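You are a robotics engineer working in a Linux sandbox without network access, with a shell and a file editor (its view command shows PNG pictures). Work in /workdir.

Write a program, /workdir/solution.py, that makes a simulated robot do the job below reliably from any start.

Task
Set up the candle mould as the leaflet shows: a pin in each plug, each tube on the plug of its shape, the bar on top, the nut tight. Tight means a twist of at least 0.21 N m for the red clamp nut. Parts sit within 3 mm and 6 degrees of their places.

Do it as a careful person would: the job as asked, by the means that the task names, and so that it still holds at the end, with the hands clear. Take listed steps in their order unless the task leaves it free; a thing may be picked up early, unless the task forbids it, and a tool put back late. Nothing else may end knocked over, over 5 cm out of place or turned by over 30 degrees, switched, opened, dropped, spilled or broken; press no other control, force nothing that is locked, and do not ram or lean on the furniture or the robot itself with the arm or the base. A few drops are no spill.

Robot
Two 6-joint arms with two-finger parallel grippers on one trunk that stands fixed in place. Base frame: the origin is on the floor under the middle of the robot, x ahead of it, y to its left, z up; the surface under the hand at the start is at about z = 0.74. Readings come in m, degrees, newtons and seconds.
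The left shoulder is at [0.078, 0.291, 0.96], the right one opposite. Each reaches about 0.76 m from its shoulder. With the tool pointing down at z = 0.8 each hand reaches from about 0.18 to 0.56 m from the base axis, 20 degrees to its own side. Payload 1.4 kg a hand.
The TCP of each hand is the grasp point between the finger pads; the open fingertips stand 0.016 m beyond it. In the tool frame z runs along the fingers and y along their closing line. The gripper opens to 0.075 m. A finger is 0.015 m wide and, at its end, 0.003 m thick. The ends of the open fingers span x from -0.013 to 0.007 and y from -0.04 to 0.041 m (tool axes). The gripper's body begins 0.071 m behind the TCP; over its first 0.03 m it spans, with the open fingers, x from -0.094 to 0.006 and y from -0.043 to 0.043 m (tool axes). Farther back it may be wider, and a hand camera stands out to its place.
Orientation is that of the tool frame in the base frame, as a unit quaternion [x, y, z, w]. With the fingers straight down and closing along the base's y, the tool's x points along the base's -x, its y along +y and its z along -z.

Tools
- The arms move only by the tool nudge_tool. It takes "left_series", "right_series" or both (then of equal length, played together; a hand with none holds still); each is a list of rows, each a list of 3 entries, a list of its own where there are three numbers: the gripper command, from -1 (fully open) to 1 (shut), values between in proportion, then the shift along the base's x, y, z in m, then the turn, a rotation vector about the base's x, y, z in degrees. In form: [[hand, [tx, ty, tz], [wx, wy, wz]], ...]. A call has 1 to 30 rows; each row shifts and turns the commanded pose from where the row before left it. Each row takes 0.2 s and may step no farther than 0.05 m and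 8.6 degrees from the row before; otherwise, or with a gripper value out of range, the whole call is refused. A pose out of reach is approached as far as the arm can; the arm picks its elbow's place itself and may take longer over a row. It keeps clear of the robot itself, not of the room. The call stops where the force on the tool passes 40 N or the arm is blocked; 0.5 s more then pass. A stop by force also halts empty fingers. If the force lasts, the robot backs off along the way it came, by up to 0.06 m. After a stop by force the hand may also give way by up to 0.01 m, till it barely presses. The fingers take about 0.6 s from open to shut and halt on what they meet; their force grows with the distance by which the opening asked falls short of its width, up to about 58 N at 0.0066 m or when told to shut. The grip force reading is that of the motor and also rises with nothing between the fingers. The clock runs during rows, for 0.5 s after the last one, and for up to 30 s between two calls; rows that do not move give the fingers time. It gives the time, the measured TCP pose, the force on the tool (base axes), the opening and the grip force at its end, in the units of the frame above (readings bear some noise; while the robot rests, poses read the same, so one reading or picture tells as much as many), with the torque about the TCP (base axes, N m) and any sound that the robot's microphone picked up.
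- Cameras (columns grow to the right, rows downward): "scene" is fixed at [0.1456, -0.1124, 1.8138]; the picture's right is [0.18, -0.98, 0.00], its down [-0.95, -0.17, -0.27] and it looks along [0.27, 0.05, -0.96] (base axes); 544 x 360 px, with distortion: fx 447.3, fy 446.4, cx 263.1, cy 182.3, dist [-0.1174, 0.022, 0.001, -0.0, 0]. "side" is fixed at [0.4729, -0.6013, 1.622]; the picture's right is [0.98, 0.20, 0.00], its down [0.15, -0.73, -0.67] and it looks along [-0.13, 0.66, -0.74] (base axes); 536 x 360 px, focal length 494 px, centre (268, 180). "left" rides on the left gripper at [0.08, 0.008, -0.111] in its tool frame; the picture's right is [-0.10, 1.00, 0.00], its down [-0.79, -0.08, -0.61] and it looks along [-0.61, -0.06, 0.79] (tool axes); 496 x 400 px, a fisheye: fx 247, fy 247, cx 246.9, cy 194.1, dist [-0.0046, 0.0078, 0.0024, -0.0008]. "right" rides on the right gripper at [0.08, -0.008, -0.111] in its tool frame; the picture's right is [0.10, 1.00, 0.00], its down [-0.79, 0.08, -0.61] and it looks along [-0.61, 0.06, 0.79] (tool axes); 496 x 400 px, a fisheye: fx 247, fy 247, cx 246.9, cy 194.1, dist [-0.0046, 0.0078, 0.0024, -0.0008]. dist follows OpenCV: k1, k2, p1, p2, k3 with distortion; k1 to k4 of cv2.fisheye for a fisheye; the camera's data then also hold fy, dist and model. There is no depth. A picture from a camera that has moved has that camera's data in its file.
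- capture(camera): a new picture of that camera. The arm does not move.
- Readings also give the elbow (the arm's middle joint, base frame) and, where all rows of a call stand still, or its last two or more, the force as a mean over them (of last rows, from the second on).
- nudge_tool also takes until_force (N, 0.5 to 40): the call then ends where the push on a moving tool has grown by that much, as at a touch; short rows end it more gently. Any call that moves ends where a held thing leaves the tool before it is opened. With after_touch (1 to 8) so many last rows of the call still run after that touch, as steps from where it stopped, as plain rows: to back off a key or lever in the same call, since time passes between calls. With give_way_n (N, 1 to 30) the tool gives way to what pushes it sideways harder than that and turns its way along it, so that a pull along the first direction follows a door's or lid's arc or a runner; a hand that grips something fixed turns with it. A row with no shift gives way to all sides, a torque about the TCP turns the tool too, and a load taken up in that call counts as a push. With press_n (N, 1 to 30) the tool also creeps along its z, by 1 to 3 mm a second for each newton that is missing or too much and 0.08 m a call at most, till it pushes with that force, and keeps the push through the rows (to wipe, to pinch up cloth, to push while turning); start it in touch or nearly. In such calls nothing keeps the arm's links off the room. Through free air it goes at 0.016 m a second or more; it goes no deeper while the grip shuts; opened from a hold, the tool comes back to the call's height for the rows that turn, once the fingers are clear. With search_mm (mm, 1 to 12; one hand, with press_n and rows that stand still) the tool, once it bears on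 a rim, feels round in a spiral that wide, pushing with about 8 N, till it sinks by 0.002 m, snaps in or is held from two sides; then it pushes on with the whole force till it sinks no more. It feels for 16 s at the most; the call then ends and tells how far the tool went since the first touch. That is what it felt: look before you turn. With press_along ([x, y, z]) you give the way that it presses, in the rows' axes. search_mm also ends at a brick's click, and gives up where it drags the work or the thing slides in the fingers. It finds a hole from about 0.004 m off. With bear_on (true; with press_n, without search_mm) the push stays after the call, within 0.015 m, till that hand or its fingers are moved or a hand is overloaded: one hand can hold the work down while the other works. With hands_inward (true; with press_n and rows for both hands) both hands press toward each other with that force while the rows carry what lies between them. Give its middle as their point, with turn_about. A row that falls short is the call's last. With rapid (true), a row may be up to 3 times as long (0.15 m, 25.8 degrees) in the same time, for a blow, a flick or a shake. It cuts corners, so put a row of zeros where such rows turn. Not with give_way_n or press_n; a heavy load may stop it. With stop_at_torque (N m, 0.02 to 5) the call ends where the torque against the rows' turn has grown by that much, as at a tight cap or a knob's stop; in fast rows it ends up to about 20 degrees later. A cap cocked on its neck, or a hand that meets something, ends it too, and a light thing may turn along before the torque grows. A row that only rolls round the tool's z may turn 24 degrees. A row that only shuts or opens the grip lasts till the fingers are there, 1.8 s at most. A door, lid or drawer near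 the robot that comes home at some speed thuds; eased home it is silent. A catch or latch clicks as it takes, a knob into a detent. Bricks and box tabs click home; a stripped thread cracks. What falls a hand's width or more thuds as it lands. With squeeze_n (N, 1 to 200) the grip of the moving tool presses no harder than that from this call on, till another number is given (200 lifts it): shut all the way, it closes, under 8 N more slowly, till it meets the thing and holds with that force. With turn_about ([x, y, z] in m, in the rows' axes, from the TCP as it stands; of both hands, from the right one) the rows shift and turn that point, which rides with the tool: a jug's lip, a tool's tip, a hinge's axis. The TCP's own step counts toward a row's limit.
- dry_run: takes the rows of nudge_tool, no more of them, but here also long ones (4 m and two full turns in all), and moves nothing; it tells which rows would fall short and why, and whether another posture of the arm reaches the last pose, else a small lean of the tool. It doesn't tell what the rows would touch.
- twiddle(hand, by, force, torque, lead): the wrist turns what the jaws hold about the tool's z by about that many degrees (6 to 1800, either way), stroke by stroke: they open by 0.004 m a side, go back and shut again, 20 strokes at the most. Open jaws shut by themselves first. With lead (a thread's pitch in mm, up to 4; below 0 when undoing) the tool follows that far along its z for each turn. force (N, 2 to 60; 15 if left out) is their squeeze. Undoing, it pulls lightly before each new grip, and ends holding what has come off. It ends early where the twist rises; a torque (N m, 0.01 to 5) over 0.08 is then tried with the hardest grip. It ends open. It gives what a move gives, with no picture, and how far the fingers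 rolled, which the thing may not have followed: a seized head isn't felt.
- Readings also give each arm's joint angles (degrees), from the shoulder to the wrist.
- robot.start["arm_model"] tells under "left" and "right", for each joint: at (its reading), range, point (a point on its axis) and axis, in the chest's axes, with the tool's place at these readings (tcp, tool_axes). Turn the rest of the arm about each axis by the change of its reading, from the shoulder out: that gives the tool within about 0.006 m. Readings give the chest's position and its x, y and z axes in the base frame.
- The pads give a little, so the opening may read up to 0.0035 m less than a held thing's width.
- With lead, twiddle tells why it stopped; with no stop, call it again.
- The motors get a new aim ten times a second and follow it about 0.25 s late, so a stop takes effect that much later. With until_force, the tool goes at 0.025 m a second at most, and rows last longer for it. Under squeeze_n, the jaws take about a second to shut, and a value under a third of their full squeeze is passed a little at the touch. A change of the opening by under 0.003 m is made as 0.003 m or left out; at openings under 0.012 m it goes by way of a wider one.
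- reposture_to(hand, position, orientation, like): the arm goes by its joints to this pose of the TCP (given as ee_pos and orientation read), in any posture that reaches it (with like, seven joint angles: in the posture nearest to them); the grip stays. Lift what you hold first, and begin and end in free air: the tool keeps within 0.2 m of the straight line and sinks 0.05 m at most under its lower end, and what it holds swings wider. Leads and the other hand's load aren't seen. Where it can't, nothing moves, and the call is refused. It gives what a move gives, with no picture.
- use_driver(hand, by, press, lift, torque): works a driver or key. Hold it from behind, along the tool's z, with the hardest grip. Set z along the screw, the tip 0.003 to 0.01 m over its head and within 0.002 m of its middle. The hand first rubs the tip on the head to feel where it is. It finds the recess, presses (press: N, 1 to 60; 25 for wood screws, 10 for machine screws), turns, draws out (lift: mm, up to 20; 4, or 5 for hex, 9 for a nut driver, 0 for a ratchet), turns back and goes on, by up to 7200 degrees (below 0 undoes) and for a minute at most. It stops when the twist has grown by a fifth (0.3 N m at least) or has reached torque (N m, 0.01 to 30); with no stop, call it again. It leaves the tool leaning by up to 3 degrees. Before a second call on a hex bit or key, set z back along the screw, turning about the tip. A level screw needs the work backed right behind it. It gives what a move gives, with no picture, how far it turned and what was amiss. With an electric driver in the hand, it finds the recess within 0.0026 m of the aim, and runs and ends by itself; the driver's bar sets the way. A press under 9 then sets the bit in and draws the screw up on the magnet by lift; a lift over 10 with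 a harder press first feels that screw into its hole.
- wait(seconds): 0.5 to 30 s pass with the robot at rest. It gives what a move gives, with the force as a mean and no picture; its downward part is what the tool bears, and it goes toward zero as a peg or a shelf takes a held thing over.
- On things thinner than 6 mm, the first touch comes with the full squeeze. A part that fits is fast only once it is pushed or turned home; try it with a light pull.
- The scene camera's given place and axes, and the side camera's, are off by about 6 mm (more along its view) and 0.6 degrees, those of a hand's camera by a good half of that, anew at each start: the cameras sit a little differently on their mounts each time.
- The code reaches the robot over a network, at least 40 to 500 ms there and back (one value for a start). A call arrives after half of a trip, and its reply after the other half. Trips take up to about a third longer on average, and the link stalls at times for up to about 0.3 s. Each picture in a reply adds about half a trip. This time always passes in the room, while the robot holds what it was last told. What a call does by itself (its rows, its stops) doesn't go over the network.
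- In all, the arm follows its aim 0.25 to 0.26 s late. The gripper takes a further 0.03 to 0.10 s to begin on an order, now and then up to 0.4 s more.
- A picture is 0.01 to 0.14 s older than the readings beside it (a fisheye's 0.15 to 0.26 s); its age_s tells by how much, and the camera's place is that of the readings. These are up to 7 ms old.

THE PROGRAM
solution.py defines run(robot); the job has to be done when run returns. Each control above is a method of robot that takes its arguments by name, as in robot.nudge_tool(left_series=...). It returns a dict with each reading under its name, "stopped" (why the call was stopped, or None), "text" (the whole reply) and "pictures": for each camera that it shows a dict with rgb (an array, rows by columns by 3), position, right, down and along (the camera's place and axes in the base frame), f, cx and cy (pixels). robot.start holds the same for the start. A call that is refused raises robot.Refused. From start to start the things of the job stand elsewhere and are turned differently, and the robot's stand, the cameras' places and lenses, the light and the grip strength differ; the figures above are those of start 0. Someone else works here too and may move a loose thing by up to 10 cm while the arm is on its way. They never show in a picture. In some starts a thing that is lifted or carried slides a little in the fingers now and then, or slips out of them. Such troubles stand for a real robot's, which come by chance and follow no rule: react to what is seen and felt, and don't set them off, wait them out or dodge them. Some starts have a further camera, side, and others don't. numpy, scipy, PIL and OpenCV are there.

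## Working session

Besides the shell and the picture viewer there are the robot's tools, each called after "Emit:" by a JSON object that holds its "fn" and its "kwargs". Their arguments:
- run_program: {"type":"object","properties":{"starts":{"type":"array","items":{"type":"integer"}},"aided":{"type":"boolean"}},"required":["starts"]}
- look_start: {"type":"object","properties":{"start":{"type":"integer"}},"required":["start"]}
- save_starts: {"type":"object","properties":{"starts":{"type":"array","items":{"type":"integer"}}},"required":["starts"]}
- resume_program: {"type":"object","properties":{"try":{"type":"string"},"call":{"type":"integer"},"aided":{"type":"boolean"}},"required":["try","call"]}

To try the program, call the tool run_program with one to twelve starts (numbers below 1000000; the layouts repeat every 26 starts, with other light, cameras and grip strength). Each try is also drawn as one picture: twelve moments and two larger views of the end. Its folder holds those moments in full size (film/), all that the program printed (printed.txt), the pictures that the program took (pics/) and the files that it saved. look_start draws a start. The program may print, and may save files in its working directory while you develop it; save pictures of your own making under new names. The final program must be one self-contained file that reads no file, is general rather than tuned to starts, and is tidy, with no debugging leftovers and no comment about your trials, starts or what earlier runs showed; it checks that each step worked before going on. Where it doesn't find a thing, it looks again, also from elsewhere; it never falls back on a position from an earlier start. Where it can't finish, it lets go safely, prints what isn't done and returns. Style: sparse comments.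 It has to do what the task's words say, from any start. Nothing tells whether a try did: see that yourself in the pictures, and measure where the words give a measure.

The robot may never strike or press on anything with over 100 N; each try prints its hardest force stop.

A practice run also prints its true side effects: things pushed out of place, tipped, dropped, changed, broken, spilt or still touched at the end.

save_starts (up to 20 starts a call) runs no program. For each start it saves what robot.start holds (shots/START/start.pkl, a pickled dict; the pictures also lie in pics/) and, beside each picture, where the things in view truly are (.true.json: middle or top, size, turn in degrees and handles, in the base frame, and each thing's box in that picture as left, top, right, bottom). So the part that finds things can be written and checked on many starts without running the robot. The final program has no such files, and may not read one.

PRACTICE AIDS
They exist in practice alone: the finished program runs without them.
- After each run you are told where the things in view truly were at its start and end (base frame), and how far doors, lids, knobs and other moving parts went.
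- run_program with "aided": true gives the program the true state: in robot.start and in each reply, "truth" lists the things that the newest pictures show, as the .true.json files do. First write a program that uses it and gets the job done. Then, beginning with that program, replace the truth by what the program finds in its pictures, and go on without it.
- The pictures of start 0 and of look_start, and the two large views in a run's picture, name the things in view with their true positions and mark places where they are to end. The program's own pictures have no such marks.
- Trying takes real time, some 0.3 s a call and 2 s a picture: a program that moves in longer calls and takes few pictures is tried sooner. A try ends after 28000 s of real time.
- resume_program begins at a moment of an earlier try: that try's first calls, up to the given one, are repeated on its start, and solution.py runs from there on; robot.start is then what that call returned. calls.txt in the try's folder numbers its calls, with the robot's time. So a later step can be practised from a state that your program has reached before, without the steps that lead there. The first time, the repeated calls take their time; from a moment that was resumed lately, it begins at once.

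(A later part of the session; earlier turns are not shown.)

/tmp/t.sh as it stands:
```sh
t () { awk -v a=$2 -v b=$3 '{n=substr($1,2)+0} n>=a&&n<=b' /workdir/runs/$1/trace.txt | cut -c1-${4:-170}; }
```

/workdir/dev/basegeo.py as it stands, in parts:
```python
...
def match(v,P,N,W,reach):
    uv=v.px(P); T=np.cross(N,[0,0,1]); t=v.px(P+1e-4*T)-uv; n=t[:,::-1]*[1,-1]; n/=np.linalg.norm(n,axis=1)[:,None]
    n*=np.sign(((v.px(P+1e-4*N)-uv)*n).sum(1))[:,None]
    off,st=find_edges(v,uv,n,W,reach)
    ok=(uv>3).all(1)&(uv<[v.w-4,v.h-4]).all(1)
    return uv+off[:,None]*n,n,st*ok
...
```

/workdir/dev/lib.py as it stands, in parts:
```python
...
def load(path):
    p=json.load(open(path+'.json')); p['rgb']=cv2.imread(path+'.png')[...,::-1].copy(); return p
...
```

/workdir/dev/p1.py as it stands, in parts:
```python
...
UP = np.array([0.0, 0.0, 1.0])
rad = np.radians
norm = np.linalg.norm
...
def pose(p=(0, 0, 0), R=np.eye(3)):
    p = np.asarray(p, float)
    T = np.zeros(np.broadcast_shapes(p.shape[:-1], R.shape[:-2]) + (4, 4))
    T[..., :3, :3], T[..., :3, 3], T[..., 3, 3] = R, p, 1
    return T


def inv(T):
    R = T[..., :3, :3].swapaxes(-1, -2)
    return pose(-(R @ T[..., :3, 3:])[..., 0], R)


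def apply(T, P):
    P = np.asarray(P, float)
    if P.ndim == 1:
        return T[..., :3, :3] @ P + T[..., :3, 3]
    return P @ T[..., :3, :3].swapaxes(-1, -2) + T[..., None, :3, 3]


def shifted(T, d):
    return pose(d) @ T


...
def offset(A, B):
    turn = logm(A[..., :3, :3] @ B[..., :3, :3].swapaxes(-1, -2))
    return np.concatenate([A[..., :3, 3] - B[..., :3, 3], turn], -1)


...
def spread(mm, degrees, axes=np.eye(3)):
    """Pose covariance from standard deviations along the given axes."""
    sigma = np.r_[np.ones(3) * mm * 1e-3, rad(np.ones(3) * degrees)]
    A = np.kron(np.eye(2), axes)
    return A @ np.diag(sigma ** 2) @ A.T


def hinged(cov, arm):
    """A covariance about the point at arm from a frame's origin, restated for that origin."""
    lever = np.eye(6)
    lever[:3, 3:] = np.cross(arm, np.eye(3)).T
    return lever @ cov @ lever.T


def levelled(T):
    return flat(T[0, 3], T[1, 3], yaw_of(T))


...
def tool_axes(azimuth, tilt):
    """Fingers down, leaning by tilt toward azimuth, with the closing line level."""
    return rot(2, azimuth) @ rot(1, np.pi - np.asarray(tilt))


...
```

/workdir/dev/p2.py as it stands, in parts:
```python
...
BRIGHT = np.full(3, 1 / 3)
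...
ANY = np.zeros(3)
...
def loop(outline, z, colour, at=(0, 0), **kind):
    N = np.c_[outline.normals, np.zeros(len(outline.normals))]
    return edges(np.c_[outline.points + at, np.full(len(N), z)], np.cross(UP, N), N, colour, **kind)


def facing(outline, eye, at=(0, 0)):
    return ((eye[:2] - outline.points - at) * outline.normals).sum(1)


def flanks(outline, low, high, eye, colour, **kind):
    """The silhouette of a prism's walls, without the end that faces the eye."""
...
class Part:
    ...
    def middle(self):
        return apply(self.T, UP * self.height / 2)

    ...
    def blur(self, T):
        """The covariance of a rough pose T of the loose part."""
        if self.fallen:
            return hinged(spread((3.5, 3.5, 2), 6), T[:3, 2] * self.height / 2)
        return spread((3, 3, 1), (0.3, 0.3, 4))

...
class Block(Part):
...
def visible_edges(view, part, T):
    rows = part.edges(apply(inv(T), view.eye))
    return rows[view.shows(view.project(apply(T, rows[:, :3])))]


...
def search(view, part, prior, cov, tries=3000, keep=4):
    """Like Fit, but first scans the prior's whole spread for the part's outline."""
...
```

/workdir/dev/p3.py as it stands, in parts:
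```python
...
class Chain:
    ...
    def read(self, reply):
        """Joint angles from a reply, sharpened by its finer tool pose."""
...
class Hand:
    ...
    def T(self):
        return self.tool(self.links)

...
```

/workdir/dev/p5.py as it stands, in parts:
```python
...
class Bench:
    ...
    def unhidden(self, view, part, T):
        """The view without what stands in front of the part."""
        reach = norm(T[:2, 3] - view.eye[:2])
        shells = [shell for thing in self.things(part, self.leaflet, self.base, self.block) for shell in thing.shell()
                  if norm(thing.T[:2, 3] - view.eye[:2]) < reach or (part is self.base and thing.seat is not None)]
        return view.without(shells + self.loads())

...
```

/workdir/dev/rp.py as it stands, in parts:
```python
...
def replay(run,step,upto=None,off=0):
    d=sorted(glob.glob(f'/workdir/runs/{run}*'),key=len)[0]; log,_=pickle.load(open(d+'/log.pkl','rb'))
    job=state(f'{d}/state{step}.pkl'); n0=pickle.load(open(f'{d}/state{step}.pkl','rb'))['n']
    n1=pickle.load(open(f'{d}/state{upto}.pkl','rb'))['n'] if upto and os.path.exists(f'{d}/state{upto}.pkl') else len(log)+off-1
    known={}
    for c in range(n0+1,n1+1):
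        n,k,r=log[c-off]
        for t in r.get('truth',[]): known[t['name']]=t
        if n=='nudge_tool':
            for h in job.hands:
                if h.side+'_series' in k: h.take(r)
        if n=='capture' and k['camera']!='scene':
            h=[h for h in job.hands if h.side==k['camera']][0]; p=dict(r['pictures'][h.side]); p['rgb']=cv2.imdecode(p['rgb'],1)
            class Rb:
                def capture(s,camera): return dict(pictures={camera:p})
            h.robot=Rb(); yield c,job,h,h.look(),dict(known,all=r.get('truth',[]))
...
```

View /tmp/a.png

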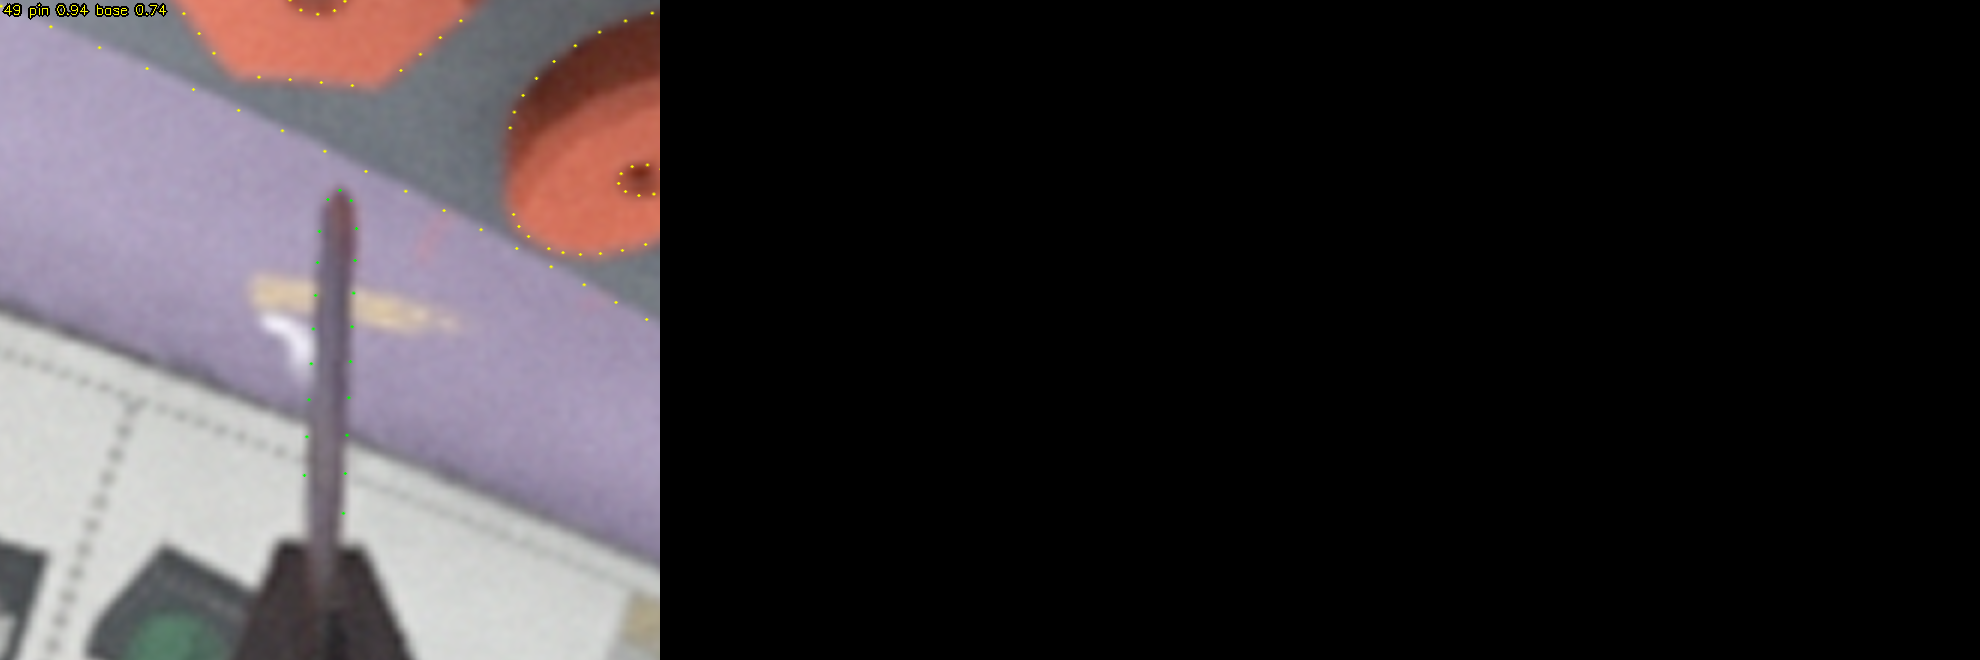

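```bash
cd /workdir/dev; grep -n "skew" p*.py; cat > pin5.py <<'E'
from rp import *
import sys
np.set_printoptions(precision=1)
out=[]
for d in sorted(glob.glob('/workdir/runs/028_*')):
    run=os.path.basename(d); tr=open(d+'/trace.txt').read().split('\n')
    # first check after the travel for each pin
    for i,l in enumerate(tr):
        m=re.match(r'\[(\d+) .*check \[.*gap (\d\.\d) hold \[(.*?)\] err \[(.*?)\]',l)
        if m and abs(float(l.split('[')[2].split()[0]))>60:
            nxt=[x for x in tr[i+1:i+12] if 'check' in x][:1]; ft=[x for x in tr[i+1:i+12] if 'fit pin q' in x][:1]
            if nxt and ft:
                m2=re.match(r'\[(\d+) .*check \[.*gap (\d\.\d) hold \[(.*?)\] err \[(.*?)\]',nxt[0])
                if m2: print(run[4:],m2[1],'| pre hold',m[3][:15],'err',m[4],'| fit',ft[0].split('pin')[1][:18],'hold',m2[3],'err',m2[4])
E
python3 pin5.py
```

```text
p2.py:124:    rise, entry, leeway, skew, peek, stirs = 0.046, 0.016, 0.002, np.pi, 0.0, 0
p2.py:320:    entry, leeway, skew, peek, stirs = 0.022, 0.001, rad(0.7), 0.023, 3
p4.py:56:    askew = rough and isinstance(part, Tube)
p4.py:57:    sides, turns = rad(Part.sides if askew else part.sides), 0 if askew and lean_of(goal) < 0.1 else part.turns
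p4.py:70:    take += 60 * askew * (widths - widths.min())[:, None]
p5.py:486:                    return norm(miss[:2]) < 0.005 and abs(miss[5]) < part.skew
p5.py:505:        if miss[2] > height + 0.004 or abs(miss[5]) > 3 * part.skew:
start27 48 | pre hold  0.6  0.  -0.1  err -1.  -0.8 -0.5 | fit  q 0.85 sup 17 [-1 hold  1.5  0.   0.4 -0.   0.9  0.  err  0.7 -0.7 -0.9
start27 74 | pre hold -0.6  0.   0.9  err -0.6 -0.1 -1.5 | fit  q 0.86 sup 17 [-0 hold  0.   0.   1.3 -0.   0.6  0.  err -0.4  0.3 -1. 
start27 99 | pre hold -0.9  0.  -0.2  err -0.6 -0.3 -0.1 | fit  q 0.79 sup 16 [-0 hold -0.5  0.   0.3  0.1  0.3 -0.  err -0.2  0.1  0. 
start27 124 | pre hold -0.1  0.  -0.4  err -0.8 -1.5 -1.6 | fit  q 0.82 sup 16 [-0 hold  0.2 -0.  -0.4 -0.   0.3  0.  err  1.1 -1.4 -0.4
start28 49 | pre hold  1.   0.  -1.3  err  0.4 -1.2  1.7 | fit  q 0.83 sup 17 [-0 hold  1.2  0.1 -1.  -0.1  0.2  0.1 err  0.5 -0.1  0.1
start28 72 | pre hold -0.1  0.  -0.7  err  0.5  1.  -0.6 | fit  q 0.82 sup 16 [ 0 hold -0.4 -0.  -0.6 -0.3 -0.2  0.2 err -0.4  0.8 -1.6
start28 101 | pre hold  0.5  0.  -1.1  err -0.4 -1.7  0.2 | fit  q 0.86 sup 17 [-1 hold  1.5  0.1 -0.7 -0.2  0.8  0.1 err -0.  -0.2  0.4
start28 126 | pre hold  1.6  0.  -1.3  err 0.7 0.2 0.5 | fit  q 0.82 sup 16 [ 0 hold  1.1  0.1 -1.3 -0.2 -0.4  0.1 err -0.8  1.   0.5
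start31 45 | pre hold  0.1  0.  -1.4  err  0.  -1.2 -1.4 | fit  q 0.74 sup 15 [-0 hold  0.6  0.1 -1.3 -0.2  0.5  0.2 err  0.1 -0.2  0.1
start31 71 | pre hold -1.1  0.  -1.2  err -0.6 -5.1 -1.4 | fit  q 0.85 sup 17 [-0 hold -0.4  0.1 -0.8 -0.1  0.6  0.1 err  1.  -0.8  1. 
start31 95 | pre hold -0.2  0.   1.9  err -1.1 -0.  -1.8 | fit  q 0.82 sup 16 [-0 hold -0.2  0.1  2.1 -0.1  0.1  0.1 err -0.1  0.9 -0.9
start31 118 | pre hold -0.3  0.   0.1  err  0.1 -2.2 -2.7 | fit  q 0.86 sup 17 [ 0 hold -0.4  0.2  0.2 -0.  -0.2 -0.  err  1.3 -1.6 -1. 
start32 45 | pre hold -0.4  0.   0.4  err -0.2 -3.  -0.7 | fit  q 0.84 sup 17 [-0 hold -0.1  0.2  0.7 -0.   0.3  0.  err  1.6 -1.8 -1.3
start32 71 | pre hold 0.7 0.  0.9 0.  err -1.3 -1.  -1.4 | fit  q 0.78 sup 16 [ 1 hold -0.1  0.1  1.  -0.1 -0.7  0.1 err  0.  -1.  -0.8
start32 97 | pre hold -0.5  0.   2.8  err -1.4 -0.7 -2.  | fit  q 0.83 sup 17 [ 1 hold -1.4  0.1  2.7 -0.  -0.9  0.  err -0.3  0.9 -0.7
start32 121 | pre hold -1.3  0.   0.   err -0.7 -0.7  0.2 | fit  q 0.83 sup 17 [-0 hold -0.8 -0.   0.3 -0.1  0.5  0.1 err -0.3  0.3 -0.1
start34 46 | pre hold 0.9 0.  0.1 0.  err -0.1 -0.3 -0.8 | fit  q 0.70 sup 14 [-0 hold  1.5 -0.1  0.3 -0.1  0.6  0.1 err  0.1  0.1 -0.6
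start34 69 | pre hold -0.5  0.  -0.3  err  0.2 -0.5 -0.3 | fit  q 0.87 sup 17 [-0 hold  0.2  0.1  0.   0.   0.5 -0.  err -0.3  0.6 -0.4
start34 91 | pre hold -0.4  0.   0.1  err -0.1  0.3  0.5 | fit  q 0.88 sup 18 [-0 hold  0.2  0.   0.4 -0.1  0.6  0.  err -0.4  0.2 -0. 
start34 117 | pre hold  0.2  0.  -1.5  err  0.4 -0.1 -1.8 | fit  q 0.87 sup 17 [ 0 hold  0.2  0.1 -1.4 -0.  -0.1  0.  err  0.5 -0.2  0.1
start39 49 | pre hold -3.6  0.  -0.1  err -1.9 -2.2 -0.2 | fit  q 0.94 sup 20 [ 0 hold -0.3  0.2  5.3 -0.2 -0.8  0.1 err  2.4 -3.2 -5.5
start40 44 | pre hold 1.4 0.  1.  0.  err -0.4 -0.6 -0.9 | fit  q 0.88 sup 18 [ 0 hold  0.9 -0.1  1.1 -0.  -0.4  0.  err  0.7 -0.3 -1. 
start40 69 | pre hold -2.2  0.   0.9  err -0.7 -1.3  1.  | fit  q 0.87 sup 17 [-1 hold -1.3 -0.1  1.4  0.   0.9  0.  err  0.1 -0.3 -0.6
start40 93 | pre hold -1.   0.   0.4  err -0.7 -0.7  0.3 | fit  q 0.87 sup 17 [-1 hold  0.2 -0.1  1.  -0.1  1.2  0.1 err  0.1  0.5 -0.2
start40 118 | pre hold -1.6  0.  -0.8  err -1.1 -1.1  0.  | fit  q 0.87 sup 17 [-0 hold -0.8  0.  -0.6  0.   0.6 -0.  err  0.5 -0.1 -0.7
start41 46 | pre hold -4.3  0.   0.5  err -0.  -1.9 -1.  | fit  q 0.65 sup 13 [-1 hold -3.1 -0.1  1.  -0.1  1.1  0.1 err -0.6  0.  -0.2
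start41 72 | pre hold -1.3  0.   0.3  err -0.6 -1.7 -0.6 | fit  q 0.88 sup 18 [-1 hold -0.7  0.1  0.6 -0.1  0.7  0.1 err  0.5  0.2 -0.1
start41 94 | pre hold -3.6  0.   2.5  err -1.9 -0.3 -0.8 | fit  q 0.63 sup 13 [-1 hold -2.7 -0.1  2.7 -0.1  1.   0.  err -0.1 -0.2 -0.3
start41 119 | pre hold -1.4  0.   0.2  err -0.6 -0.8  0.9 | fit  q 0.81 sup 16 [-1 hold -0.3  0.2  0.6  0.1  1.1 -0.1 err 0.1 0.4 0.8
start42 44 | pre hold  0.5  0.  -0.9  err  0.3 -2.3 -1.8 | fit  q 0.83 sup 17 [-0 hold  1.3  0.2 -0.6 -0.1  0.6  0.  err  1.8 -0.7 -0.8
start42 70 | pre hold -0.3  0.  -0.1  err -0.3 -5.  -1.3 | fit  q 0.81 sup 16 [-0 hold  0.4  0.2  0.4 -0.1  0.5  0.1 err  0.4 -1.6 -0.7
start42 92 | pre hold -1.9  0.  -0.4  err -2.2 -2.3 -0.8 | fit  q 0.87 sup 17 [-1 hold -0.8  0.1  0.3 -0.1  1.1  0.  err  0.3  0.2 -1.7
start42 114 | pre hold -0.6  0.  -0.8  err -1.1 -1.6 -3.1 | fit  q 0.80 sup 15 [ 0 hold -0.9  0.1 -0.9 -0.1 -0.3  0.  err  0.7 -1.  -0.7
start44 72 | pre hold -2.6  0.  -2.   err -1.5 -0.   2.2 | fit  q 0.75 sup 13 [-0 hold -2.2 -0.  -1.5 -0.1  0.4  0.  err  0.4 -0.5  0.1
start44 98 | pre hold -1.1  0.   0.2  err -0.9  1.3  0.2 | fit  q 0.71 sup 14 [ 0 hold -1.2  0.1  0.4  0.  -0.1 -0.1 err  0.6 -0.  -0.8
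start44 123 | pre hold 2.9 0.  0.6 0.  err  0.8  1.  -0.2 | fit  q 0.72 sup 16 [ 0 hold  3.   0.2  1.   0.1  0.1 -0.1 err  0.8 -0.2 -1.5
start44 149 | pre hold -0.2  0.   2.8  err -1.2 -1.1  1.2 | fit  q 0.61 sup 13 [ 1 hold  1.9 -0.1  5.4 -0.1 -0.9  0.1 err -0.6 -1.9 -3.7
start45 77 | pre hold  0.2  0.  -1.6  err -2.8 -1.1  1.8 | fit  q 0.84 sup 17 [-0 hold  1.  -0.  -1.4 -0.   0.5  0.  err -0.   0.1  0. 
start45 112 | pre hold -1.5  0.  -1.7  err -1.8  0.8  2.5 | fit  q 0.86 sup 17 [-0 hold -1.2 -0.1 -1.4 -0.1  0.1  0.1 err  0.  -0.2  0.2
start45 152 | pre hold 1.1 0.  0.6 0.  err 0.6 0.6 1.6 | fit  q 0.79 sup 16 [-0 hold  1.2  0.1  0.8 -0.   0.1  0.  err  1.4  0.5 -0.7
start45 177 | pre hold 2.3 0.  0.  0.  err  1.2  0.  -2.6 | fit  q 0.76 sup 15 [ 1 hold  1.3  0.  -0.3  0.  -1.  -0.  err  3.1 -0.4 -1.7
```

```bash
cd /workdir; for d in runs/028_*; do echo $d; awk '/set_bar/{f=1} /start_nut/{f=0} f' $d/trace.txt | grep -E "push to|turn at|left|trouble" | cut -c1-120 | tail -n 4; done
```

```text
runs/028_start27
[321 734s]  turn at 18.6 [ 1.3  2.5 19.4  0.6 -0.2  0.3] F [-2.1, -1.6, -1.7] Tz 0.04 true (array([ 0. ,  1. , 20.2]), 0
[322 741s]  turn at 19.4 [ 1.   2.6 12.   0.7  0.   0.1] F [6.2, 3.4, 0.2] Tz -0.07 true (array([ 0. ,  1. , 12.2]), 0.0
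[323 744s]  push to -0.0 [ 0.1 -0.2 -0.6  0.3 -0.   0.1] F [1.0, 0.7, 0.5] true (array([ 0. , -1. ,  0.2]), 0.0, 1) [ 0.
[327 751s] left [-0.2 -1.  -0.   0.1  0.1 -0.1] (array([ 0. , -1. ,  0.2]), 0.0, 0)
runs/028_start28
[290 586s]  push to 13.0 [ 0.4 -0.6 17.6 -0.1  0.1 -0.1] F [-2.7, 0.8, 2.2] true (array([ 0. , -1. , 18.2]), 0.0, 1) [ 0
[291 593s]  turn at 17.6 [ 2.3  0.6  6.   0.4 -1.1  0.5] F [-4.5, -0.4, -1.1] Tz 0.07 true (array([0. , 1. , 6.2]), 1.0,
[292 595s]  push to -5.0 [-2.2  0.6 -0.3  0.3  1.1 -0.1] F [2.8, -1.0, 2.4] true (array([-1. , -0. ,  0.2]), 0.0, 0) [-2
[296 601s] left [-0.4 -0.  -0.3  0.   0.   0.1] (array([-1. , -0. ,  0.2]), 0.0, 0)
runs/028_start30
runs/028_start31
[268 542s]  turn at 19.3 [ 0.8  0.5 19.6  0.1 -0.2  0.2] F [3.2, -2.9, 1.0] Tz 0.03 true (array([ 1. , -0. , 20.2]), 180
[269 549s]  turn at 19.6 [ 1.2  1.8  4.3  1.1 -0.7 -0.3] F [4.5, -2.5, 0.5] Tz 0.0 true (array([1. , 1. , 4.2]), 179.0, 
[270 551s]  push to -5.0 [-0.6 -0.3  0.2 -0.1  0.2 -0. ] F [5.3, -3.1, 1.3] true (array([-1. , -1. ,  0.2]), 180.0, 0) [
[274 557s] left [-0.4 -0.2 -0.2 -0.   0.1  0. ] (array([ 0. , -1. ,  0.2]), 180.0, 0)
runs/028_start32
[249 599s]  turn at 19.4 [ 1.   1.  12.   0.4 -0.5  0. ] F [-2.7, 0.9, -0.9] Tz 0.0 true (array([ 1. ,  0. , 12.2]), 0.0
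[250 602s]  push to -0.0 [-0.5 -0.4  4.2 -0.1  0.2  0.1] F [6.1, -2.1, 1.6] true (array([ 0. , -1. ,  5.2]), 0.0, 2) [ 0
[251 604s]  push to -5.0 [-0.  -0.5 -1.  -0.2  0.4  0.1] F [4.6, -3.0, 5.5] true (array([-1. , -1. ,  0.2]), 0.0, 0) [ 0
[255 612s] left [-0.4 -0.2 -0.2  0.   0.4  0.2] (array([ 0. , -1. ,  0.2]), 0.0, 0)
runs/028_start34
[274 591s]  push to 13.0 [ 0.4  0.4 18.7 -0.  -0.1 -0.1] F [2.9, 0.8, -0.7] true (array([-1. , -1. , 20.2]), 0.0, 0) [ 0
[275 598s]  turn at 18.7 [0.7 2.5 8.4 1.  0.3 0.3] F [7.5, 4.2, -1.6] Tz 0.01 true (array([-0. ,  1. ,  8.2]), 0.0, 2) [
[276 601s]  push to -3.6 [ 0.7 -0.1 -0.1 -0.3 -0.5  0.1] F [6.1, 5.1, 0.8] true (array([ 1. , -1. ,  1.2]), 0.0, 0) [ 2.
[280 607s] left [ 0.5  0.  -0.2 -0.  -0.3  0.1] (array([ 1. , -1. ,  0.2]), 0.0, 0)
runs/028_start39
runs/028_start40
[284 598s]  push to 13.0 [ 1.6 -1.  18.6 -0.  -0.3  0. ] F [1.4, 0.5, 1.7] true (array([ 0. , -1. , 20.2]), 0.0, 0) [0. 
[285 605s]  turn at 18.6 [1.4 1.3 7.1 0.6 0.2 0.3] F [7.6, 2.4, -0.8] Tz 0.05 true (array([-1. ,  1. ,  7.2]), 0.0, 1) [
[286 608s]  push to -4.9 [ 0.1 -0.9 -0.1 -0.  -0.   0.1] F [5.9, 2.8, 0.9] true (array([0. , 0. , 1.2]), 0.0, 0) [-2. -2
[290 614s] left [ 0.4 -0.1 -0.5  0.  -0.2 -0.1] (array([-1. , -1. ,  0.2]), 0.0, 0)
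runs/028_start41
[252 564s]  turn at 18.0 [ 0.1 -0.2 11.4  0.3 -0.3  0.2] F [-5.4, 2.0, -1.6] Tz 0.04 true (array([ 1. ,  0. , 12.2]), 0.
[253 567s]  push to -0.6 [-0.2  0.3  7.2 -0.1  0.2  0.1] F [4.7, -3.4, 0.7] true (array([1. , 0. , 8.2]), 0.0, 4) [ 2. -
[254 569s]  push to -4.8 [ 0.   0.2  2.6 -0.2  0.2  0.1] F [0.6, 0.3, 2.4] true (array([1. , 0. , 4.2]), 0.0, 2) [ 2. -2
[258 576s] left [ 0.3 -0.   0.4  0.   0.   0.1] (array([-0. ,  0. ,  0.2]), 0.0, 0)
runs/028_start42
[248 526s]  turn at 17.0 [ 1.4  0.8  8.9  0.3 -0.6 -0.3] F [6.3, -4.1, -0.1] Tz -0.08 true (array([1. , 1. , 9.2]), 0.0,
[249 529s]  push to -3.1 [-1.1 -0.1  3.3 -0.2  0.7 -0. ] F [5.7, -2.5, 1.5] true (array([-1. , -1. ,  4.2]), 0.0, 2) [ 0
[250 531s]  push to -5.0 [-1.7  0.5  1.9 -0.3  0.6 -0.2] F [-1.5, 1.3, 2.1] true (array([-1. ,  0. ,  3.2]), 0.0, 2) [ 0
[254 537s] left [-0.2 -0.1  0.2  0.   0.3  0.1] (array([0. , 0. , 0.2]), 0.0, 0)
runs/028_start44
[302 577s]  push to 13.0 [ 0.1 -0.9 17.4 -0.3 -0.2 -0.1] F [3.6, 0.5, 3.9] true (array([-0. , -1. , 17.2]), 0.0, 1) [0. 
[303 584s]  turn at 17.4 [ 2.3  0.8  6.8  0.6 -0.7  0.6] F [-4.3, -0.9, -0.8] Tz -0.01 true (array([1. , 1. , 6.2]), 1.0
[304 586s]  push to -5.0 [-2.   0.2  0.6 -0.   0.8 -0.1] F [1.5, 0.0, 1.9] true (array([-1. ,  0. ,  1.2]), 0.0, 0) [ 0.
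[308 592s] left [-1.4 -0.5  0.3 -0.   0.2  0.4] (array([-1. ,  0. ,  0.2]), 0.0, 0)
runs/028_start45
[350 780s]  push to 13.0 [ 0.3 -0.3 18.1 -0.1 -0.1 -0.2] F [3.2, 1.8, 4.6] true (array([ 0.7, -0.7, 20.2]), 0.0, 0) [ 1.
[351 786s]  turn at 18.1 [-1.1  2.2  5.9  0.1  0.6  0.4] F [1.4, 0.0, -3.0] Tz 0.06 true (array([-1.4, -0. ,  6.2]), 0.0
[352 789s]  push to -5.0 [ 0.9  0.8 -1.   0.2 -0.1  0.2] F [2.6, 1.9, 4.4] true (array([0.7, 0.7, 0.2]), 0.0, 0) [-2. -1
[356 794s] left [ 0.2  0.3 -0.5  0.   0.1  0. ] (array([-0. , -0. ,  0.2]), 0.0, 0)
```

```bash
cd /workdir/dev; cat > pin6.py <<'E'
from rp import *
np.set_printoptions(precision=1)
U=np.repeat([1e3,57.3],3)
for run,step,call,pre in (('028_start39',1,49,(-3.6,0,-.1)),('028_start44',4,149,(-.2,0,2.8))):
  for c,job,h,v,kn in replay(run,step,step+1):
    if c==call:
        pin=job.order[step-1]; job.robot=None
        tr=open(glob.glob('/workdir/runs/'+run)[0]+'/trace.txt').read()
        m=[m for m in re.finditer(r'\[(\d+) .*grasp pin cost \S+ \w+ tilt (\d+) pinch \[ *0\. +0\. +(\d+)',tr) if int(m[1])<call][-1]
        tilt,hh=rad(int(m[2])),int(m[3])/1e3; print(tilt*57.3,hh)
        pinch=np.array((-0.002,0,0.005)); G=pose(hh*UP,tool_axes(0.,tilt))@pose(-pinch)
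        hold=pose(np.array(pre)/1e3)@inv(G); T=h.T; prior=T@hold; arm=apply(T,pinch)-prior[:3,3]
        pin.sunk=0
        for sx in (1.2,2):
          cov=hinged(spread((sx,0.5,1.2),(0.6,1.5,0.6),T[:3,:3]),arm)
          for dz in (0,4,7,10):
            f=search(v,pin,shifted(prior,-UP*dz/1e3),cov,600,2)
            print(sx,dz,'q %.2f sup %.1f merit %.1f'%(f.quality,f.support,f.merit),offset(f.T,prior)*U, len(visible_edges(v,pin,f.T)))
        break
E
python3 pin6.py
```

```text
35.002578148746274 0.055
1.2 0 q 0.82 sup 16.5 merit 6.8 [-3.1 -1.7 -2.1 -1.2  2.   0. ] 19
1.2 4 q 0.85 sup 17.1 merit 8.0 [-0.9 -0.2 -4.6 -0.2  0.6  0. ] 19
1.2 7 q 0.91 sup 19.0 merit 9.5 [ 0.8  1.  -6.4  0.6 -0.5  0. ] 20
1.2 10 q 0.90 sup 19.9 merit 9.4 [ 2.6  2.3 -8.2  1.3 -1.7  0. ] 21
2 0 q 0.82 sup 16.3 merit 7.0 [-3.  -1.7 -2.4 -0.5  1.1 -0. ] 19
2 4 q 0.85 sup 17.1 merit 8.0 [-0.8 -0.1 -4.6 -0.   0.3  0. ] 19
2 7 q 0.90 sup 18.0 merit 8.9 [ 0.8  1.  -6.3  0.4 -0.2  0. ] 19
2 10 q 0.92 sup 20.2 merit 10.0 [ 2.4  2.2 -8.   0.8 -0.8  0. ] 21
50.00368306963754 0.055
1.2 0 q 0.52 sup 11.5 merit 1.4 [-1.3  0.4 -1.6  0.4  0.8  0. ] 21
1.2 4 q 0.61 sup 13.3 merit 3.3 [ 1.5 -0.4 -3.2 -0.1 -0.9  0. ] 21
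1.2 7 q 0.61 sup 13.4 merit 2.7 [ 3.6 -1.1 -4.4 -0.6 -2.3  0. ] 21
1.2 10 q 0.57 sup 13.8 merit 0.9 [ 5.5 -1.7 -5.8 -0.9 -3.4  0. ] 23
2 0 q 0.55 sup 12.2 merit 2.2 [-1.1  0.4 -1.7  0.2  0.2  0. ] 21
2 4 q 0.61 sup 13.3 merit 3.4 [ 1.4 -0.4 -3.1 -0.  -0.6  0. ] 21
2 7 q 0.62 sup 13.7 merit 3.4 [ 3.2 -1.  -4.2 -0.2 -1.1  0. ] 21
2 10 q 0.62 sup 13.7 merit 2.7 [ 5.1 -1.6 -5.1 -0.5 -1.7  0. ] 21
```

```bash
cd /workdir; . /tmp/t.sh; grep -n -E "!|====|grasp" runs/028_start30/trace.txt | cut -c1-150 | head -40; grep -h "fit pin block" runs/028_*/trace.txt | awk '{print $7}' | sort | awk '{a[int($1*10)]++} END{for(k in a) print k/10,a[k]}' | sort
```

```text
1:[0 0s] ==== step 0 prepare []
77:[32 84s] ==== step 1 set_pin ['pin']
93:[43 112s] grasp nut cost 3.4 right tilt 30 pinch [ 0.   0.  10.7] rough
110:[57 141s] ! staged 
119:[66 167s] grasp square tube cost 10.6 left tilt 63 pinch [ 0.  0. 59.] rough
138:[80 196s] ! staged 
145:[83 204s] ! trouble the pin block is not where it was
159:[89 217s] ! found pin block [407.9 -63.5 752.8] lean 0
169:[98 238s] grasp bar cost 4.6 left tilt 15 pinch [0.  0.  8.8] rough
187:[113 264s] ! staged 
194:[117 275s] ! trouble the pin block is not where it was
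208:[123 288s] ! found pin block [408.  -63.6 752.8] lean 0
215:[127 299s] ! trouble the pin block is not where it was
229:[133 312s] ! found pin block [407.9 -63.6 752.8] lean 0
236:[137 324s] ! trouble the pin block is not where it was
250:[143 337s] ! found pin block [408.  -63.6 752.8] lean 0
257:[147 348s] ! trouble the pin block is not where it was
271:[153 361s] ! found pin block [408.1 -63.6 752.8] lean 0
278:[157 372s] ! trouble the pin block is not where it was
292:[163 385s] ! found pin block [407.9 -63.5 752.9] lean 0
299:[167 396s] ! trouble the pin block is not where it was
300:[167 396s] ! GIVE UP the pin block is not where it was
0 2
0.1 13
0.2 25
0.3 24
0.4 17
0.5 12
0.6 36
0.7 97
0.8 81
0.9 16
```

```bash
cd /workdir/dev; cat > blk.py <<'E'
from rp import *
np.set_printoptions(precision=1)
U=np.repeat([1e3,57.3],3)
def e0(self,eye):
    near = facing(self.FACE, eye) > 0
    return np.vstack(flanks(self.FACE, 0, self.height, eye, -BRIGHT, weight=0.6)+[loop(self.FACE, self.height, BRIGHT)[near],loop(self.FACE, self.height, ANY, contrast=14)[~near]])
def e1(self,eye):
    return np.vstack(flanks(self.FACE, 0, self.height, eye, ANY, contrast=14,weight=0.6)+[loop(self.FACE, self.height, ANY, contrast=14)])
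def e2(self,eye):
    near = facing(self.FACE, eye) > 0
    return np.vstack(flanks(self.FACE, 0, self.height, eye, ANY,contrast=14, weight=0.6)+[loop(self.FACE, self.height, BRIGHT,contrast=14)[near],loop(self.FACE, self.height, ANY, contrast=14)[~near]])
res=[]
for d in sorted(glob.glob('/workdir/runs/028_*')):
    run=os.path.basename(d); log,fits=pickle.load(open(d+'/log.pkl','rb')); calls={n for n,name,*_ in fits if name=='pin block'}; del log
    for step in (1,3):
      if not os.path.exists(f'{d}/state{step}.pkl'): continue
      k=0
      for c,job,h,v,kn in replay(run,step,step+1):
        if c not in calls: continue
        t=[t for n,t in kn.items() if 'block' in n]
        if not t: continue
        t=t[0]; b=job.block
        if norm(b.middle[:2]-t['centre'][:2])>.02: continue
        if norm(h.T[:2,3]-b.T[:2,3])>.12: continue
        k+=1
        if k>3: break
        row=[]
        for e in (e0,e1,e2):
            Block.edges=e
            own=job.unhidden(v,b,b.T); T=levelled(b.T)
            f=search(own,b,T,b.blur(T),600,2)
            far=[search(own,b,shifted(T,s),b.blur(T),600,2).quality for s in ((.04,.03,0),(-.03,-.04,0))]
            row+= [f.quality,max(far),norm(f.T[:2,3]-T[:2,3])*1e3]
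        res.append(row)
        if row[0]<.6: print(run[4:],c,np.round(np.array(row)*[100,100,1,100,100,1,100,100,1]))
res=np.array(res); print(len(res)); np.set_printoptions(precision=2); print(np.percentile(res,[5,50,95],axis=0))
E
time python3 blk.py
```

```text
start30 83 [37. 25.  3. 70. 27.  2. 44. 26.  3.]
start30 86 [27. 30.  4. 41. 32.  3. 31. 32.  4.]
start30 117 [35. 27.  4. 63. 27.  2. 43. 27.  4.]
start32 87 [59. 24.  4. 59. 27.  4. 59. 27.  4.]
start45 65 [42. 15.  2. 69. 27.  2. 46. 23.  3.]
start45 67 [60. 27.  3. 74. 30.  3. 70. 30.  3.]
start45 72 [50. 33.  4. 78. 35.  3. 56. 34.  4.]
start45 126 [52. 19.  2. 75. 32.  2. 57. 29.  2.]
start45 128 [60. 33.  2. 78. 33.  3. 68. 33.  2.]
start45 132 [46. 27.  1. 66. 33.  2. 51. 31.  1.]
66
[[0.43 0.14 1.   0.63 0.23 1.   0.47 0.16 1.  ]
 [0.74 0.3  2.16 0.76 0.32 2.16 0.75 0.31 2.15]
 [0.86 0.46 3.69 0.86 0.46 3.28 0.86 0.46 3.65]]
real	0m20.285s
user	0m20.076s
sys	0m0.332s
```

```bash
cd /workdir; grep -n -B3 -A1 "STOP" runs/028_start45/trace.txt | cut -c1-230 | head -50; cd dev; python3 - <<'E'
from lib import *
log,_=pickle.load(open('/workdir/runs/028_start45/log.pkl','rb'))
k=0
for i,(n,a,r) in enumerate(log):
    if 'out of reach' in r.get('text',''):
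        s='left' if 'left_series' in a else 'right'
        print(i,s,r[s+'_ee_pos'],r[s+'_joint angles'],r[s+'_elbow']); k+=1
        if k==1: print(r['text'])
E
```

```text
605-[362 805s]     fit nut q 0.82 sup 41 [-0.3  2.4  0.9 -0.1  0.1 -1.2]
606-[363 807s]    line True [-0.9 -1.  -1.5 -0.3  0.3  0. ]
607-[363 807s] grasp nut cost 3.9 right tilt 40 pinch [ 0.  0. 11.] 
608:[364 808s] STOP right hand out of reach, approached as far as the arm can: row 3 (row 3: the arm would meet the robot's body; short by 0.006 m and 0.0 degrees)
609-[364 808s]    line False [-0.9 -0.2 19.6 -0.2  0.3  0.1]
610:[365 810s] STOP right hand out of reach, approached as far as the arm can: row 3 (row 3: the arm would meet the robot's body; short by 0.008 m and 0.0 degrees)
611-[365 810s]    line False [-1.  -0.1 19.6 -0.2  0.3  0.1]
612:[366 811s] STOP right hand out of reach, approached as far as the arm can: row 3 (row 3: the arm would meet the robot's body; short by 0.008 m and 0.0 degrees)
613-[366 811s]    line False [-1.2 -0.2 19.5 -0.2  0.3  0.1]
614:[367 812s] STOP right hand out of reach, approached as far as the arm can: row 3 (row 3: the arm would meet the robot's body; short by 0.006 m and 0.0 degrees)
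615-[367 812s]    line False [-0.4  0.  17.8 -0.2  0.2  0.1]
616-[368 812s]     fit nut q 0.82 sup 41 [-0.1 -0.2  1.1 -0.1  0.  -1.2]
617:[369 814s] STOP right hand out of reach, approached as far as the arm can: row 3 (row 3: the arm would meet the robot's body; short by 0.006 m and 0.0 degrees)
618-[369 814s]    line False [-0.3  0.1 17.6 -0.2  0.2  0.1]
619:[370 815s] STOP right hand out of reach, approached as far as the arm can: row 3 (row 3: the arm would meet the robot's body; short by 0.007 m and 0.0 degrees)
620-[370 815s]    line False [-0.6  0.  17.5 -0.2  0.2  0.1]
621:[371 816s] STOP right hand out of reach, approached as far as the arm can: row 3 (row 3: the arm would meet the robot's body; short by 0.007 m and 0.0 degrees)
622-[371 816s]    line False [-0.6  0.  17.5 -0.2  0.2  0.1]
623:[372 818s] STOP right hand out of reach, approached as far as the arm can: row 3 (row 3: the arm would meet the robot's body; short by 0.007 m and 0.0 degrees)
624-[372 818s]    line False [-0.8  0.  17.1 -0.1  0.3  0.1]
625-[373 818s]     fit nut q 0.82 sup 41 [-0.1 -0.2  1.3 -0.  -0.  -0.9]
626:[374 819s] STOP right hand out of reach, approached as far as the arm can: row 3 (row 3: the arm would meet the robot's body; short by 0.007 m and 0.0 degrees)
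627-[374 819s]    line False [-0.8  0.2 16.8 -0.2  0.4  0.1]
628:[375 820s] STOP right hand out of reach, approached as far as the arm can: row 3 (row 3: the arm would meet the robot's body; short by 0.005 m and 0.0 degrees)
629-[375 820s]    line False [-0.5  0.1 14.9 -0.2  0.4  0. ]
630:[376 822s] STOP right hand out of reach, approached as far as the arm can: row 3 (row 3: the arm would meet the robot's body; short by 0.008 m and 0.0 degrees)
631-[376 822s]    line False [-0.6  0.1 14.9 -0.2  0.4  0. ]
632:[377 823s] STOP right hand out of reach, approached as far as the arm can: row 3 (row 3: the arm would meet the robot's body; short by 0.009 m and 0.0 degrees)
633-[377 823s]    line False [-0.6  0.  14.9 -0.2  0.4  0. ]
--
640-[382 834s]   travel right [-0.6 -0.9 -1.2  0.1  0.2  0.1]
641-[383 834s]     fit pin block q 0.83 sup 60 [ 2.   2.1  0.5 -0.1 -0.2 -1. ]
642-[383 834s]     fit nut q 0.84 sup 42 [-0.1  3.7  1.4 -0.1  0.  -0.5]
643:[384 835s] STOP right hand out of reach, approached as far as the arm can: row 3 (row 3: the arm would meet the robot's body; short by 0.007 m and 0.0 degrees)
644-[384 835s]    line False [-1.7 -4.9 23.3 -0.1  0.4  0.1]
645:[385 837s] STOP right hand out of reach, approached as far as the arm can: row 3 (row 3: the arm would meet the robot's body; short by 0.012 m and 0.0 degrees)
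646-[385 837s]    line False [-1.2 -4.7 22.8  0.1  0.3 -0.2]
647:[386 838s] STOP right hand out of reach, approached as far as the arm can: row 3 (row 3: the arm would meet the robot's body; short by 0.012 m and 0.0 degrees)
648-[386 838s]    line False [-1.4 -4.8 22.7  0.1  0.3 -0.2]
364 right [0.3236, -0.1873, 0.7871] [31.6, 7.5, 0.0, 159.0, -24.7, 110.6, 22.8] [0.1059, -0.271, 1.222]
time: 808.4
left_ee_pos: [0.2285, 0.5081, 1.072]
left_orientation: [-0.425, 0.879, 0.09, 0.198]
left_ft_force: [1.4, 0.1, -0.7]
left_wrist_torque: [-0.01, 0.01, -0.01]
left_finger_gap: 0.0502
left_grip_force: 0.1
left_joint angles: [-51.4, -11.0, 0.0, 94.1, 71.8, 89.5, 0.4]
left_elbow: [0.0408, 0.276, 1.2191]
right_ee_pos: [0.3236, -0.1873, 0.7871]
right_orientation: [-0.014, 0.932, -0.003, 0.363]
right_ft_force: [0.6, -0.7, 2.5]
right_wrist_torque: [-0.04, 0.04, 0.06]
right_finger_gap: 0.0481
right_grip_force: 0.0
right_joint angles: [31.6, 7.5, 0.0, 159.0, -24.7, 110.6, 22.8]
right_elbow: [0.1059, -0.271, 1.222]
right hand out of reach, approached as far as the arm can: row 3 (row 3: the arm would meet the robot's body; short by 0.006 m and 0.0 degrees)
right joints allow a turn about the tool's z of: [100.0, -150.0]
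chest position: [0.0001, -0.0002, 0.96]
chest axes: [[1.0, 0.0, 0.0], [0.0, 1.0, 0.0], [0.0, 0.0, 1.0]]
365 right [0.3235, -0.1873, 0.7871] [31.7, 7.5, 0.0, 159.0, -24.7, 110.6, 22.8] [0.1059, -0.271, 1.222]
366 right [0.3234, -0.1873, 0.787] [31.7, 7.5, 0.0, 159.1, -24.7, 110.6, 22.8] [0.1059, -0.271, 1.222]
367 right [0.3243, -0.1873, 0.7851] [31.6, 8.2, 0.0, 159.1, -25.6, 110.6, 22.7] [0.1091, -0.2701, 1.2212]
369 right [0.3242, -0.1874, 0.785] [31.6, 8.2, 0.0, 159.1, -25.6, 110.6, 22.7] [0.1091, -0.2701, 1.2212]
370 right [0.3241, -0.1874, 0.785] [31.6, 8.2, 0.0, 159.2, -25.6, 110.6, 22.7] [0.1091, -0.2701, 1.2212]
371 right [0.324, -0.1874, 0.7849] [31.6, 8.2, 0.0, 159.2, -25.6, 110.6, 22.7] [0.1091, -0.2701, 1.2212]
372 right [0.3238, -0.1875, 0.7847] [31.5, 8.3, 0.0, 159.2, -25.7, 110.4, 22.7] [0.11, -0.27, 1.2212]
374 right [0.3237, -0.1876, 0.7847] [31.5, 8.3, 0.0, 159.2, -25.7, 110.4, 22.7] [0.1101, -0.2689, 1.2211]
375 right [0.3241, -0.1879, 0.7827] [31.4, 9.0, 0.0, 159.2, -26.3, 110.4, 22.7] [0.1122, -0.2679, 1.2212]
376 right [0.324, -0.188, 0.7826] [31.4, 9.0, 0.0, 159.2, -26.3, 110.4, 22.7] [0.1122, -0.2679, 1.2212]
377 right [0.324, -0.188, 0.7826] [31.4, 9.0, 0.0, 159.2, -26.3, 110.4, 22.7] [0.1122, -0.2679, 1.2212]
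384 right [0.3238, -0.1941, 0.8128] [30.1, -1.3, 0.0, 158.0, -15.2, 109.6, 21.6] [0.0722, -0.2932, 1.2239]
385 right [0.3243, -0.1939, 0.8123] [30.1, -1.1, 0.0, 158.0, -15.5, 109.7, 21.9] [0.0729, -0.292, 1.2239]
386 right [0.3241, -0.194, 0.8121] [30.1, -1.1, 0.0, 158.0, -15.5, 109.7, 21.9] [0.0729, -0.292, 1.2239]
```

```bash
cd /workdir/dev; python3 - <<'E'
from lib import *
np.set_printoptions(precision=1)
st=pickle.load(open('/workdir/shots/0/start.pkl','rb')); print(st['arm_model']['right']['range'])
for d in sorted(glob.glob('/workdir/runs/02[2-8]_*')):
    if not os.path.exists(d+'/log.pkl'): continue
    log,_=pickle.load(open(d+'/log.pkl','rb'))
    Q=np.array([r[s+'_joint angles']+r[s+'_ee_pos']+['body' in r.get('text','')] for n,a,r in log for s in('left','right') if s+'_series' in a])
    if len(Q) and (Q[:,3].max()>148 or Q[:,-1].any()):
        k=Q[:,3].argmax(); print(d[-11:],Q[k,:7],Q[k,7:10]*1e3,Q[:,-1].sum())
E
```

```text
[[-148.0, 173.0], [-88.0, 118.0], [0.0, 0.0], [2.0, 175.0], [-88.0, 88.0], [2.0, 178.0], [-118.0, 118.0]]
022_start19 [ 30.5  14.9   0.  160.2 -34.4 109.9  21.6] [ 327.6 -190.4  767.6] 3.0
/022_start6 [ 17.9   7.1   0.  150.  -23.2  90.1   1.5] [ 389.  -192.5  821.4] 0.0
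024_start11 [  2.8   2.    0.  152.3   1.1 109.2  34.7] [317.6 318.5 796.6] 0.0
025_start11 [-10.1   2.5   0.  153.9  -2.8  74.8 -30.8] [317.4 323.8 791.2] 0.0
/025_start9 [ 18.    7.9   0.  148.9  -6.1  91.8  -0.1] [334.3 216.5 788.7] 0.0
/026_start7 [ -4.8  13.2   0.  160.1 -42.9  63.1 -23.1] [381.3 266.9 800.7] 0.0
027_start13 [ 13.9  10.6   0.  149.1 -22.5  88.9  -2.7] [391.1 217.2 804.8] 0.0
/027_start7 [ 21.1 -25.4   0.  148.6   9.   80.9  -3.8] [323.8 173.2 921.4] 0.0
028_start45 [ 31.5  15.2   0.  160.4 -34.4 110.6  22.7] [ 324.1 -188.1  765.9] 15.0
```

```bash
cd /workdir; . /tmp/t.sh; t 028_start27 208 246 175 | grep -v "line True" | grep -v -E "fit (nut|bar|pin block|oval|square|hexag)"
```

```text
[210 474s]     fit round tube q 0.58 sup 20 [ 1.7 -0.6  0.5  0.1  0.6 -0. ]
[210 474s]  check [ 164.3 -122.3   24.1    0.4   -1.3   60. ] gap 45.6 hold [-2.7 -0.1  2.1  0.1  0.6  0. ] err [-0.2 -3.9 -4.1] (-62.0, 1)
[211 480s]   travel left [-0.4 -1.1 -0.1 -0.1 -0.  -0.2]
[212 480s]     fit round tube q 0.61 sup 21 [ 0.1 -1.3  0.3  1.1  0.4 -0. ]
[212 480s]     fit base q 0.62 sup 30 [ 0.2  0.8 -0.4 -0.   0.   0. ]
[212 480s]     fit crown q 0.72 sup 1 [-0.  -0.  -0.1  0.  -0.  -0. ]
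[212 480s]  check [ -1.5   0.9 104.2   0.1  -0.5  -0.2] gap 45.6 hold [-2.5 -0.2  2.2  0.1  1.2 -0. ] err [-0.8 -1.2 -2. ] (238.0, 2)
[214 485s]     fit round tube q 0.64 sup 22 [ 0.7 -1.9  0.1  1.1  0.3  0. ]
[214 485s]     fit base q 0.44 sup 15 [ 0.1 -1.2 -0.5 -0.   0.1 -0. ]
[214 485s]     fit crown q 0.10 sup 3 [-0.1 -0.1 -0.3  0.  -0.1 -0. ]
[214 485s]  check [ 0.2  0.  25.6 -0.1 -0.1 -0.2] gap 45.6 hold [-3.   0.2  2.8 -0.   1.1 -0. ] err [-1.8 -0.9 -1.6] (238.0, 2)
[218 494s]  push to 7.0 [-0.  -1.1 11.6 -0.2  0.2 -0.1] F [0.3, 0.1, 1.3]
[219 501s]  turn at 11.6 [-0.2 -1.   6.8 -0.3 -0.  -0.1] F [-3.5, 0.3, 0.3] Tz 0.05
[220 504s]  push to -5.0 [-0.7 -0.9  2.2 -0.3  0.2  0.1] F [0.9, -0.7, 4.0]
[221 506s]  push to -5.0 [-0.8 -0.9  1.9 -0.2  0.2  0.1] F [-2.2, -0.4, 3.5]
[223 509s]   gap 53.0 -> 52.4 force 0.0
[225 513s]     fit base q 0.50 sup 11 [-0.1  0.6 -0.5 -0.1  0.   0.1]
[225 513s]     fit crown q 0.35 sup 23 [ 0.1 -0.1 -1.2  0.4  0.1 -0.1]
[225 513s]     fit round tube q 0.64 sup 50 [-0.7  1.9  4.7 -2.1 -0.5  0.1]
[225 513s] ! trouble the round tube does not sit right
[228 520s]   gap 62.0 -> 61.6 force 0.0
[229 522s]   travel left [-1.5 -0.4 -1.   0.   0.3 -0.1]
[230 522s]     fit base q 0.49 sup 11 [-0.1 -0.4 -0.3 -0.   0.   0.1]
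[230 522s]     fit crown q 0.41 sup 28 [ 0.1  0.2 -0.3  0.2  0.2 -0.1]
[230 522s]     fit round tube q 0.65 sup 51 [ 0.1 -0.2  0.1 -0.1 -0.1  0.1]
[232 525s]     fit base q 0.47 sup 10 [-0.1 -0.5 -0.5 -0.1  0.   0.2]
[232 525s]     fit crown q 0.39 sup 25 [ 0.1  0.2 -0.   0.1  0.2 -0.1]
[232 525s]     fit round tube q 0.62 sup 46 [ 0.1 -0.1  0.1 -0.1 -0.1 -0.1]
[232 525s] grasp round tube cost 2.3 left tilt 35 pinch [ 0.  0. 45.] 
[234 528s]     fit base q 0.35 sup 6 [ 0.1 -0.1 -0.5 -0.1  0.  -0.2]
[234 528s]     fit crown q 0.28 sup 13 [ 0.5 -0.9 -0.6 -0.1  0.1  0.3]
[234 528s]     fit round tube q 0.43 sup 22 [ 0.  -0.7 -0.5 -0.1 -0.1 -0. ]
[235 531s]   gap 0.0 -> 45.6 force 59.3
[238 536s]     fit round tube q 0.70 sup 25 [ 0.6 -1.6 -0.5 -0.3 -0.4 -0. ]
[238 536s]  check [ 1.3  1.7 52.7 -0.7  2.5 -0.3] gap 45.6 hold [-2.   0.   1.1 -0.2 -0.4  0.2] err [ 0.8  0.1 -0.6] (238.0, 2)
[239 540s]   travel left [-1.   0.9 -0.9  0.   0.  -0. ]
[240 540s]     fit round tube q 0.70 sup 25 [ 0.5 -1.6 -0.6 -0.2 -0.2 -0. ]
[240 540s]     fit base q 0.63 sup 31 [-0.8  0.3 -0.6 -0.   0.   0. ]
[240 540s]     fit crown q 0.00 sup 0 [0. 0. 0. 0. 0. 0.]
[240 540s]  check [  0.7   0.3 104.1   0.1  -0.1  -0. ] gap 45.6 hold [-2.  -0.1  1.2 -0.1 -0.3  0.1] err [ 0.6 -0.7 -0.1] (238.0, 1)
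[242 544s]     fit round tube q 0.59 sup 21 [ 0.8 -1.5 -0.4 -0.5 -0.5 -0. ]
[242 544s]     fit base q 0.43 sup 15 [ 0.3 -0.4 -0.3 -0.   0.  -0.1]
[242 544s]     fit crown q 0.13 sup 3 [-0.  -0.2 -0.5  0.  -0.  -0. ]
[242 544s]  check [ 0.   0.3 27.5 -0.2  0.2 -0. ] gap 45.6 hold [-1.9  0.1  0.9 -0.3 -0.6  0.2] err [ 1.2 -0.5  0.3] (238.0, 1)
```

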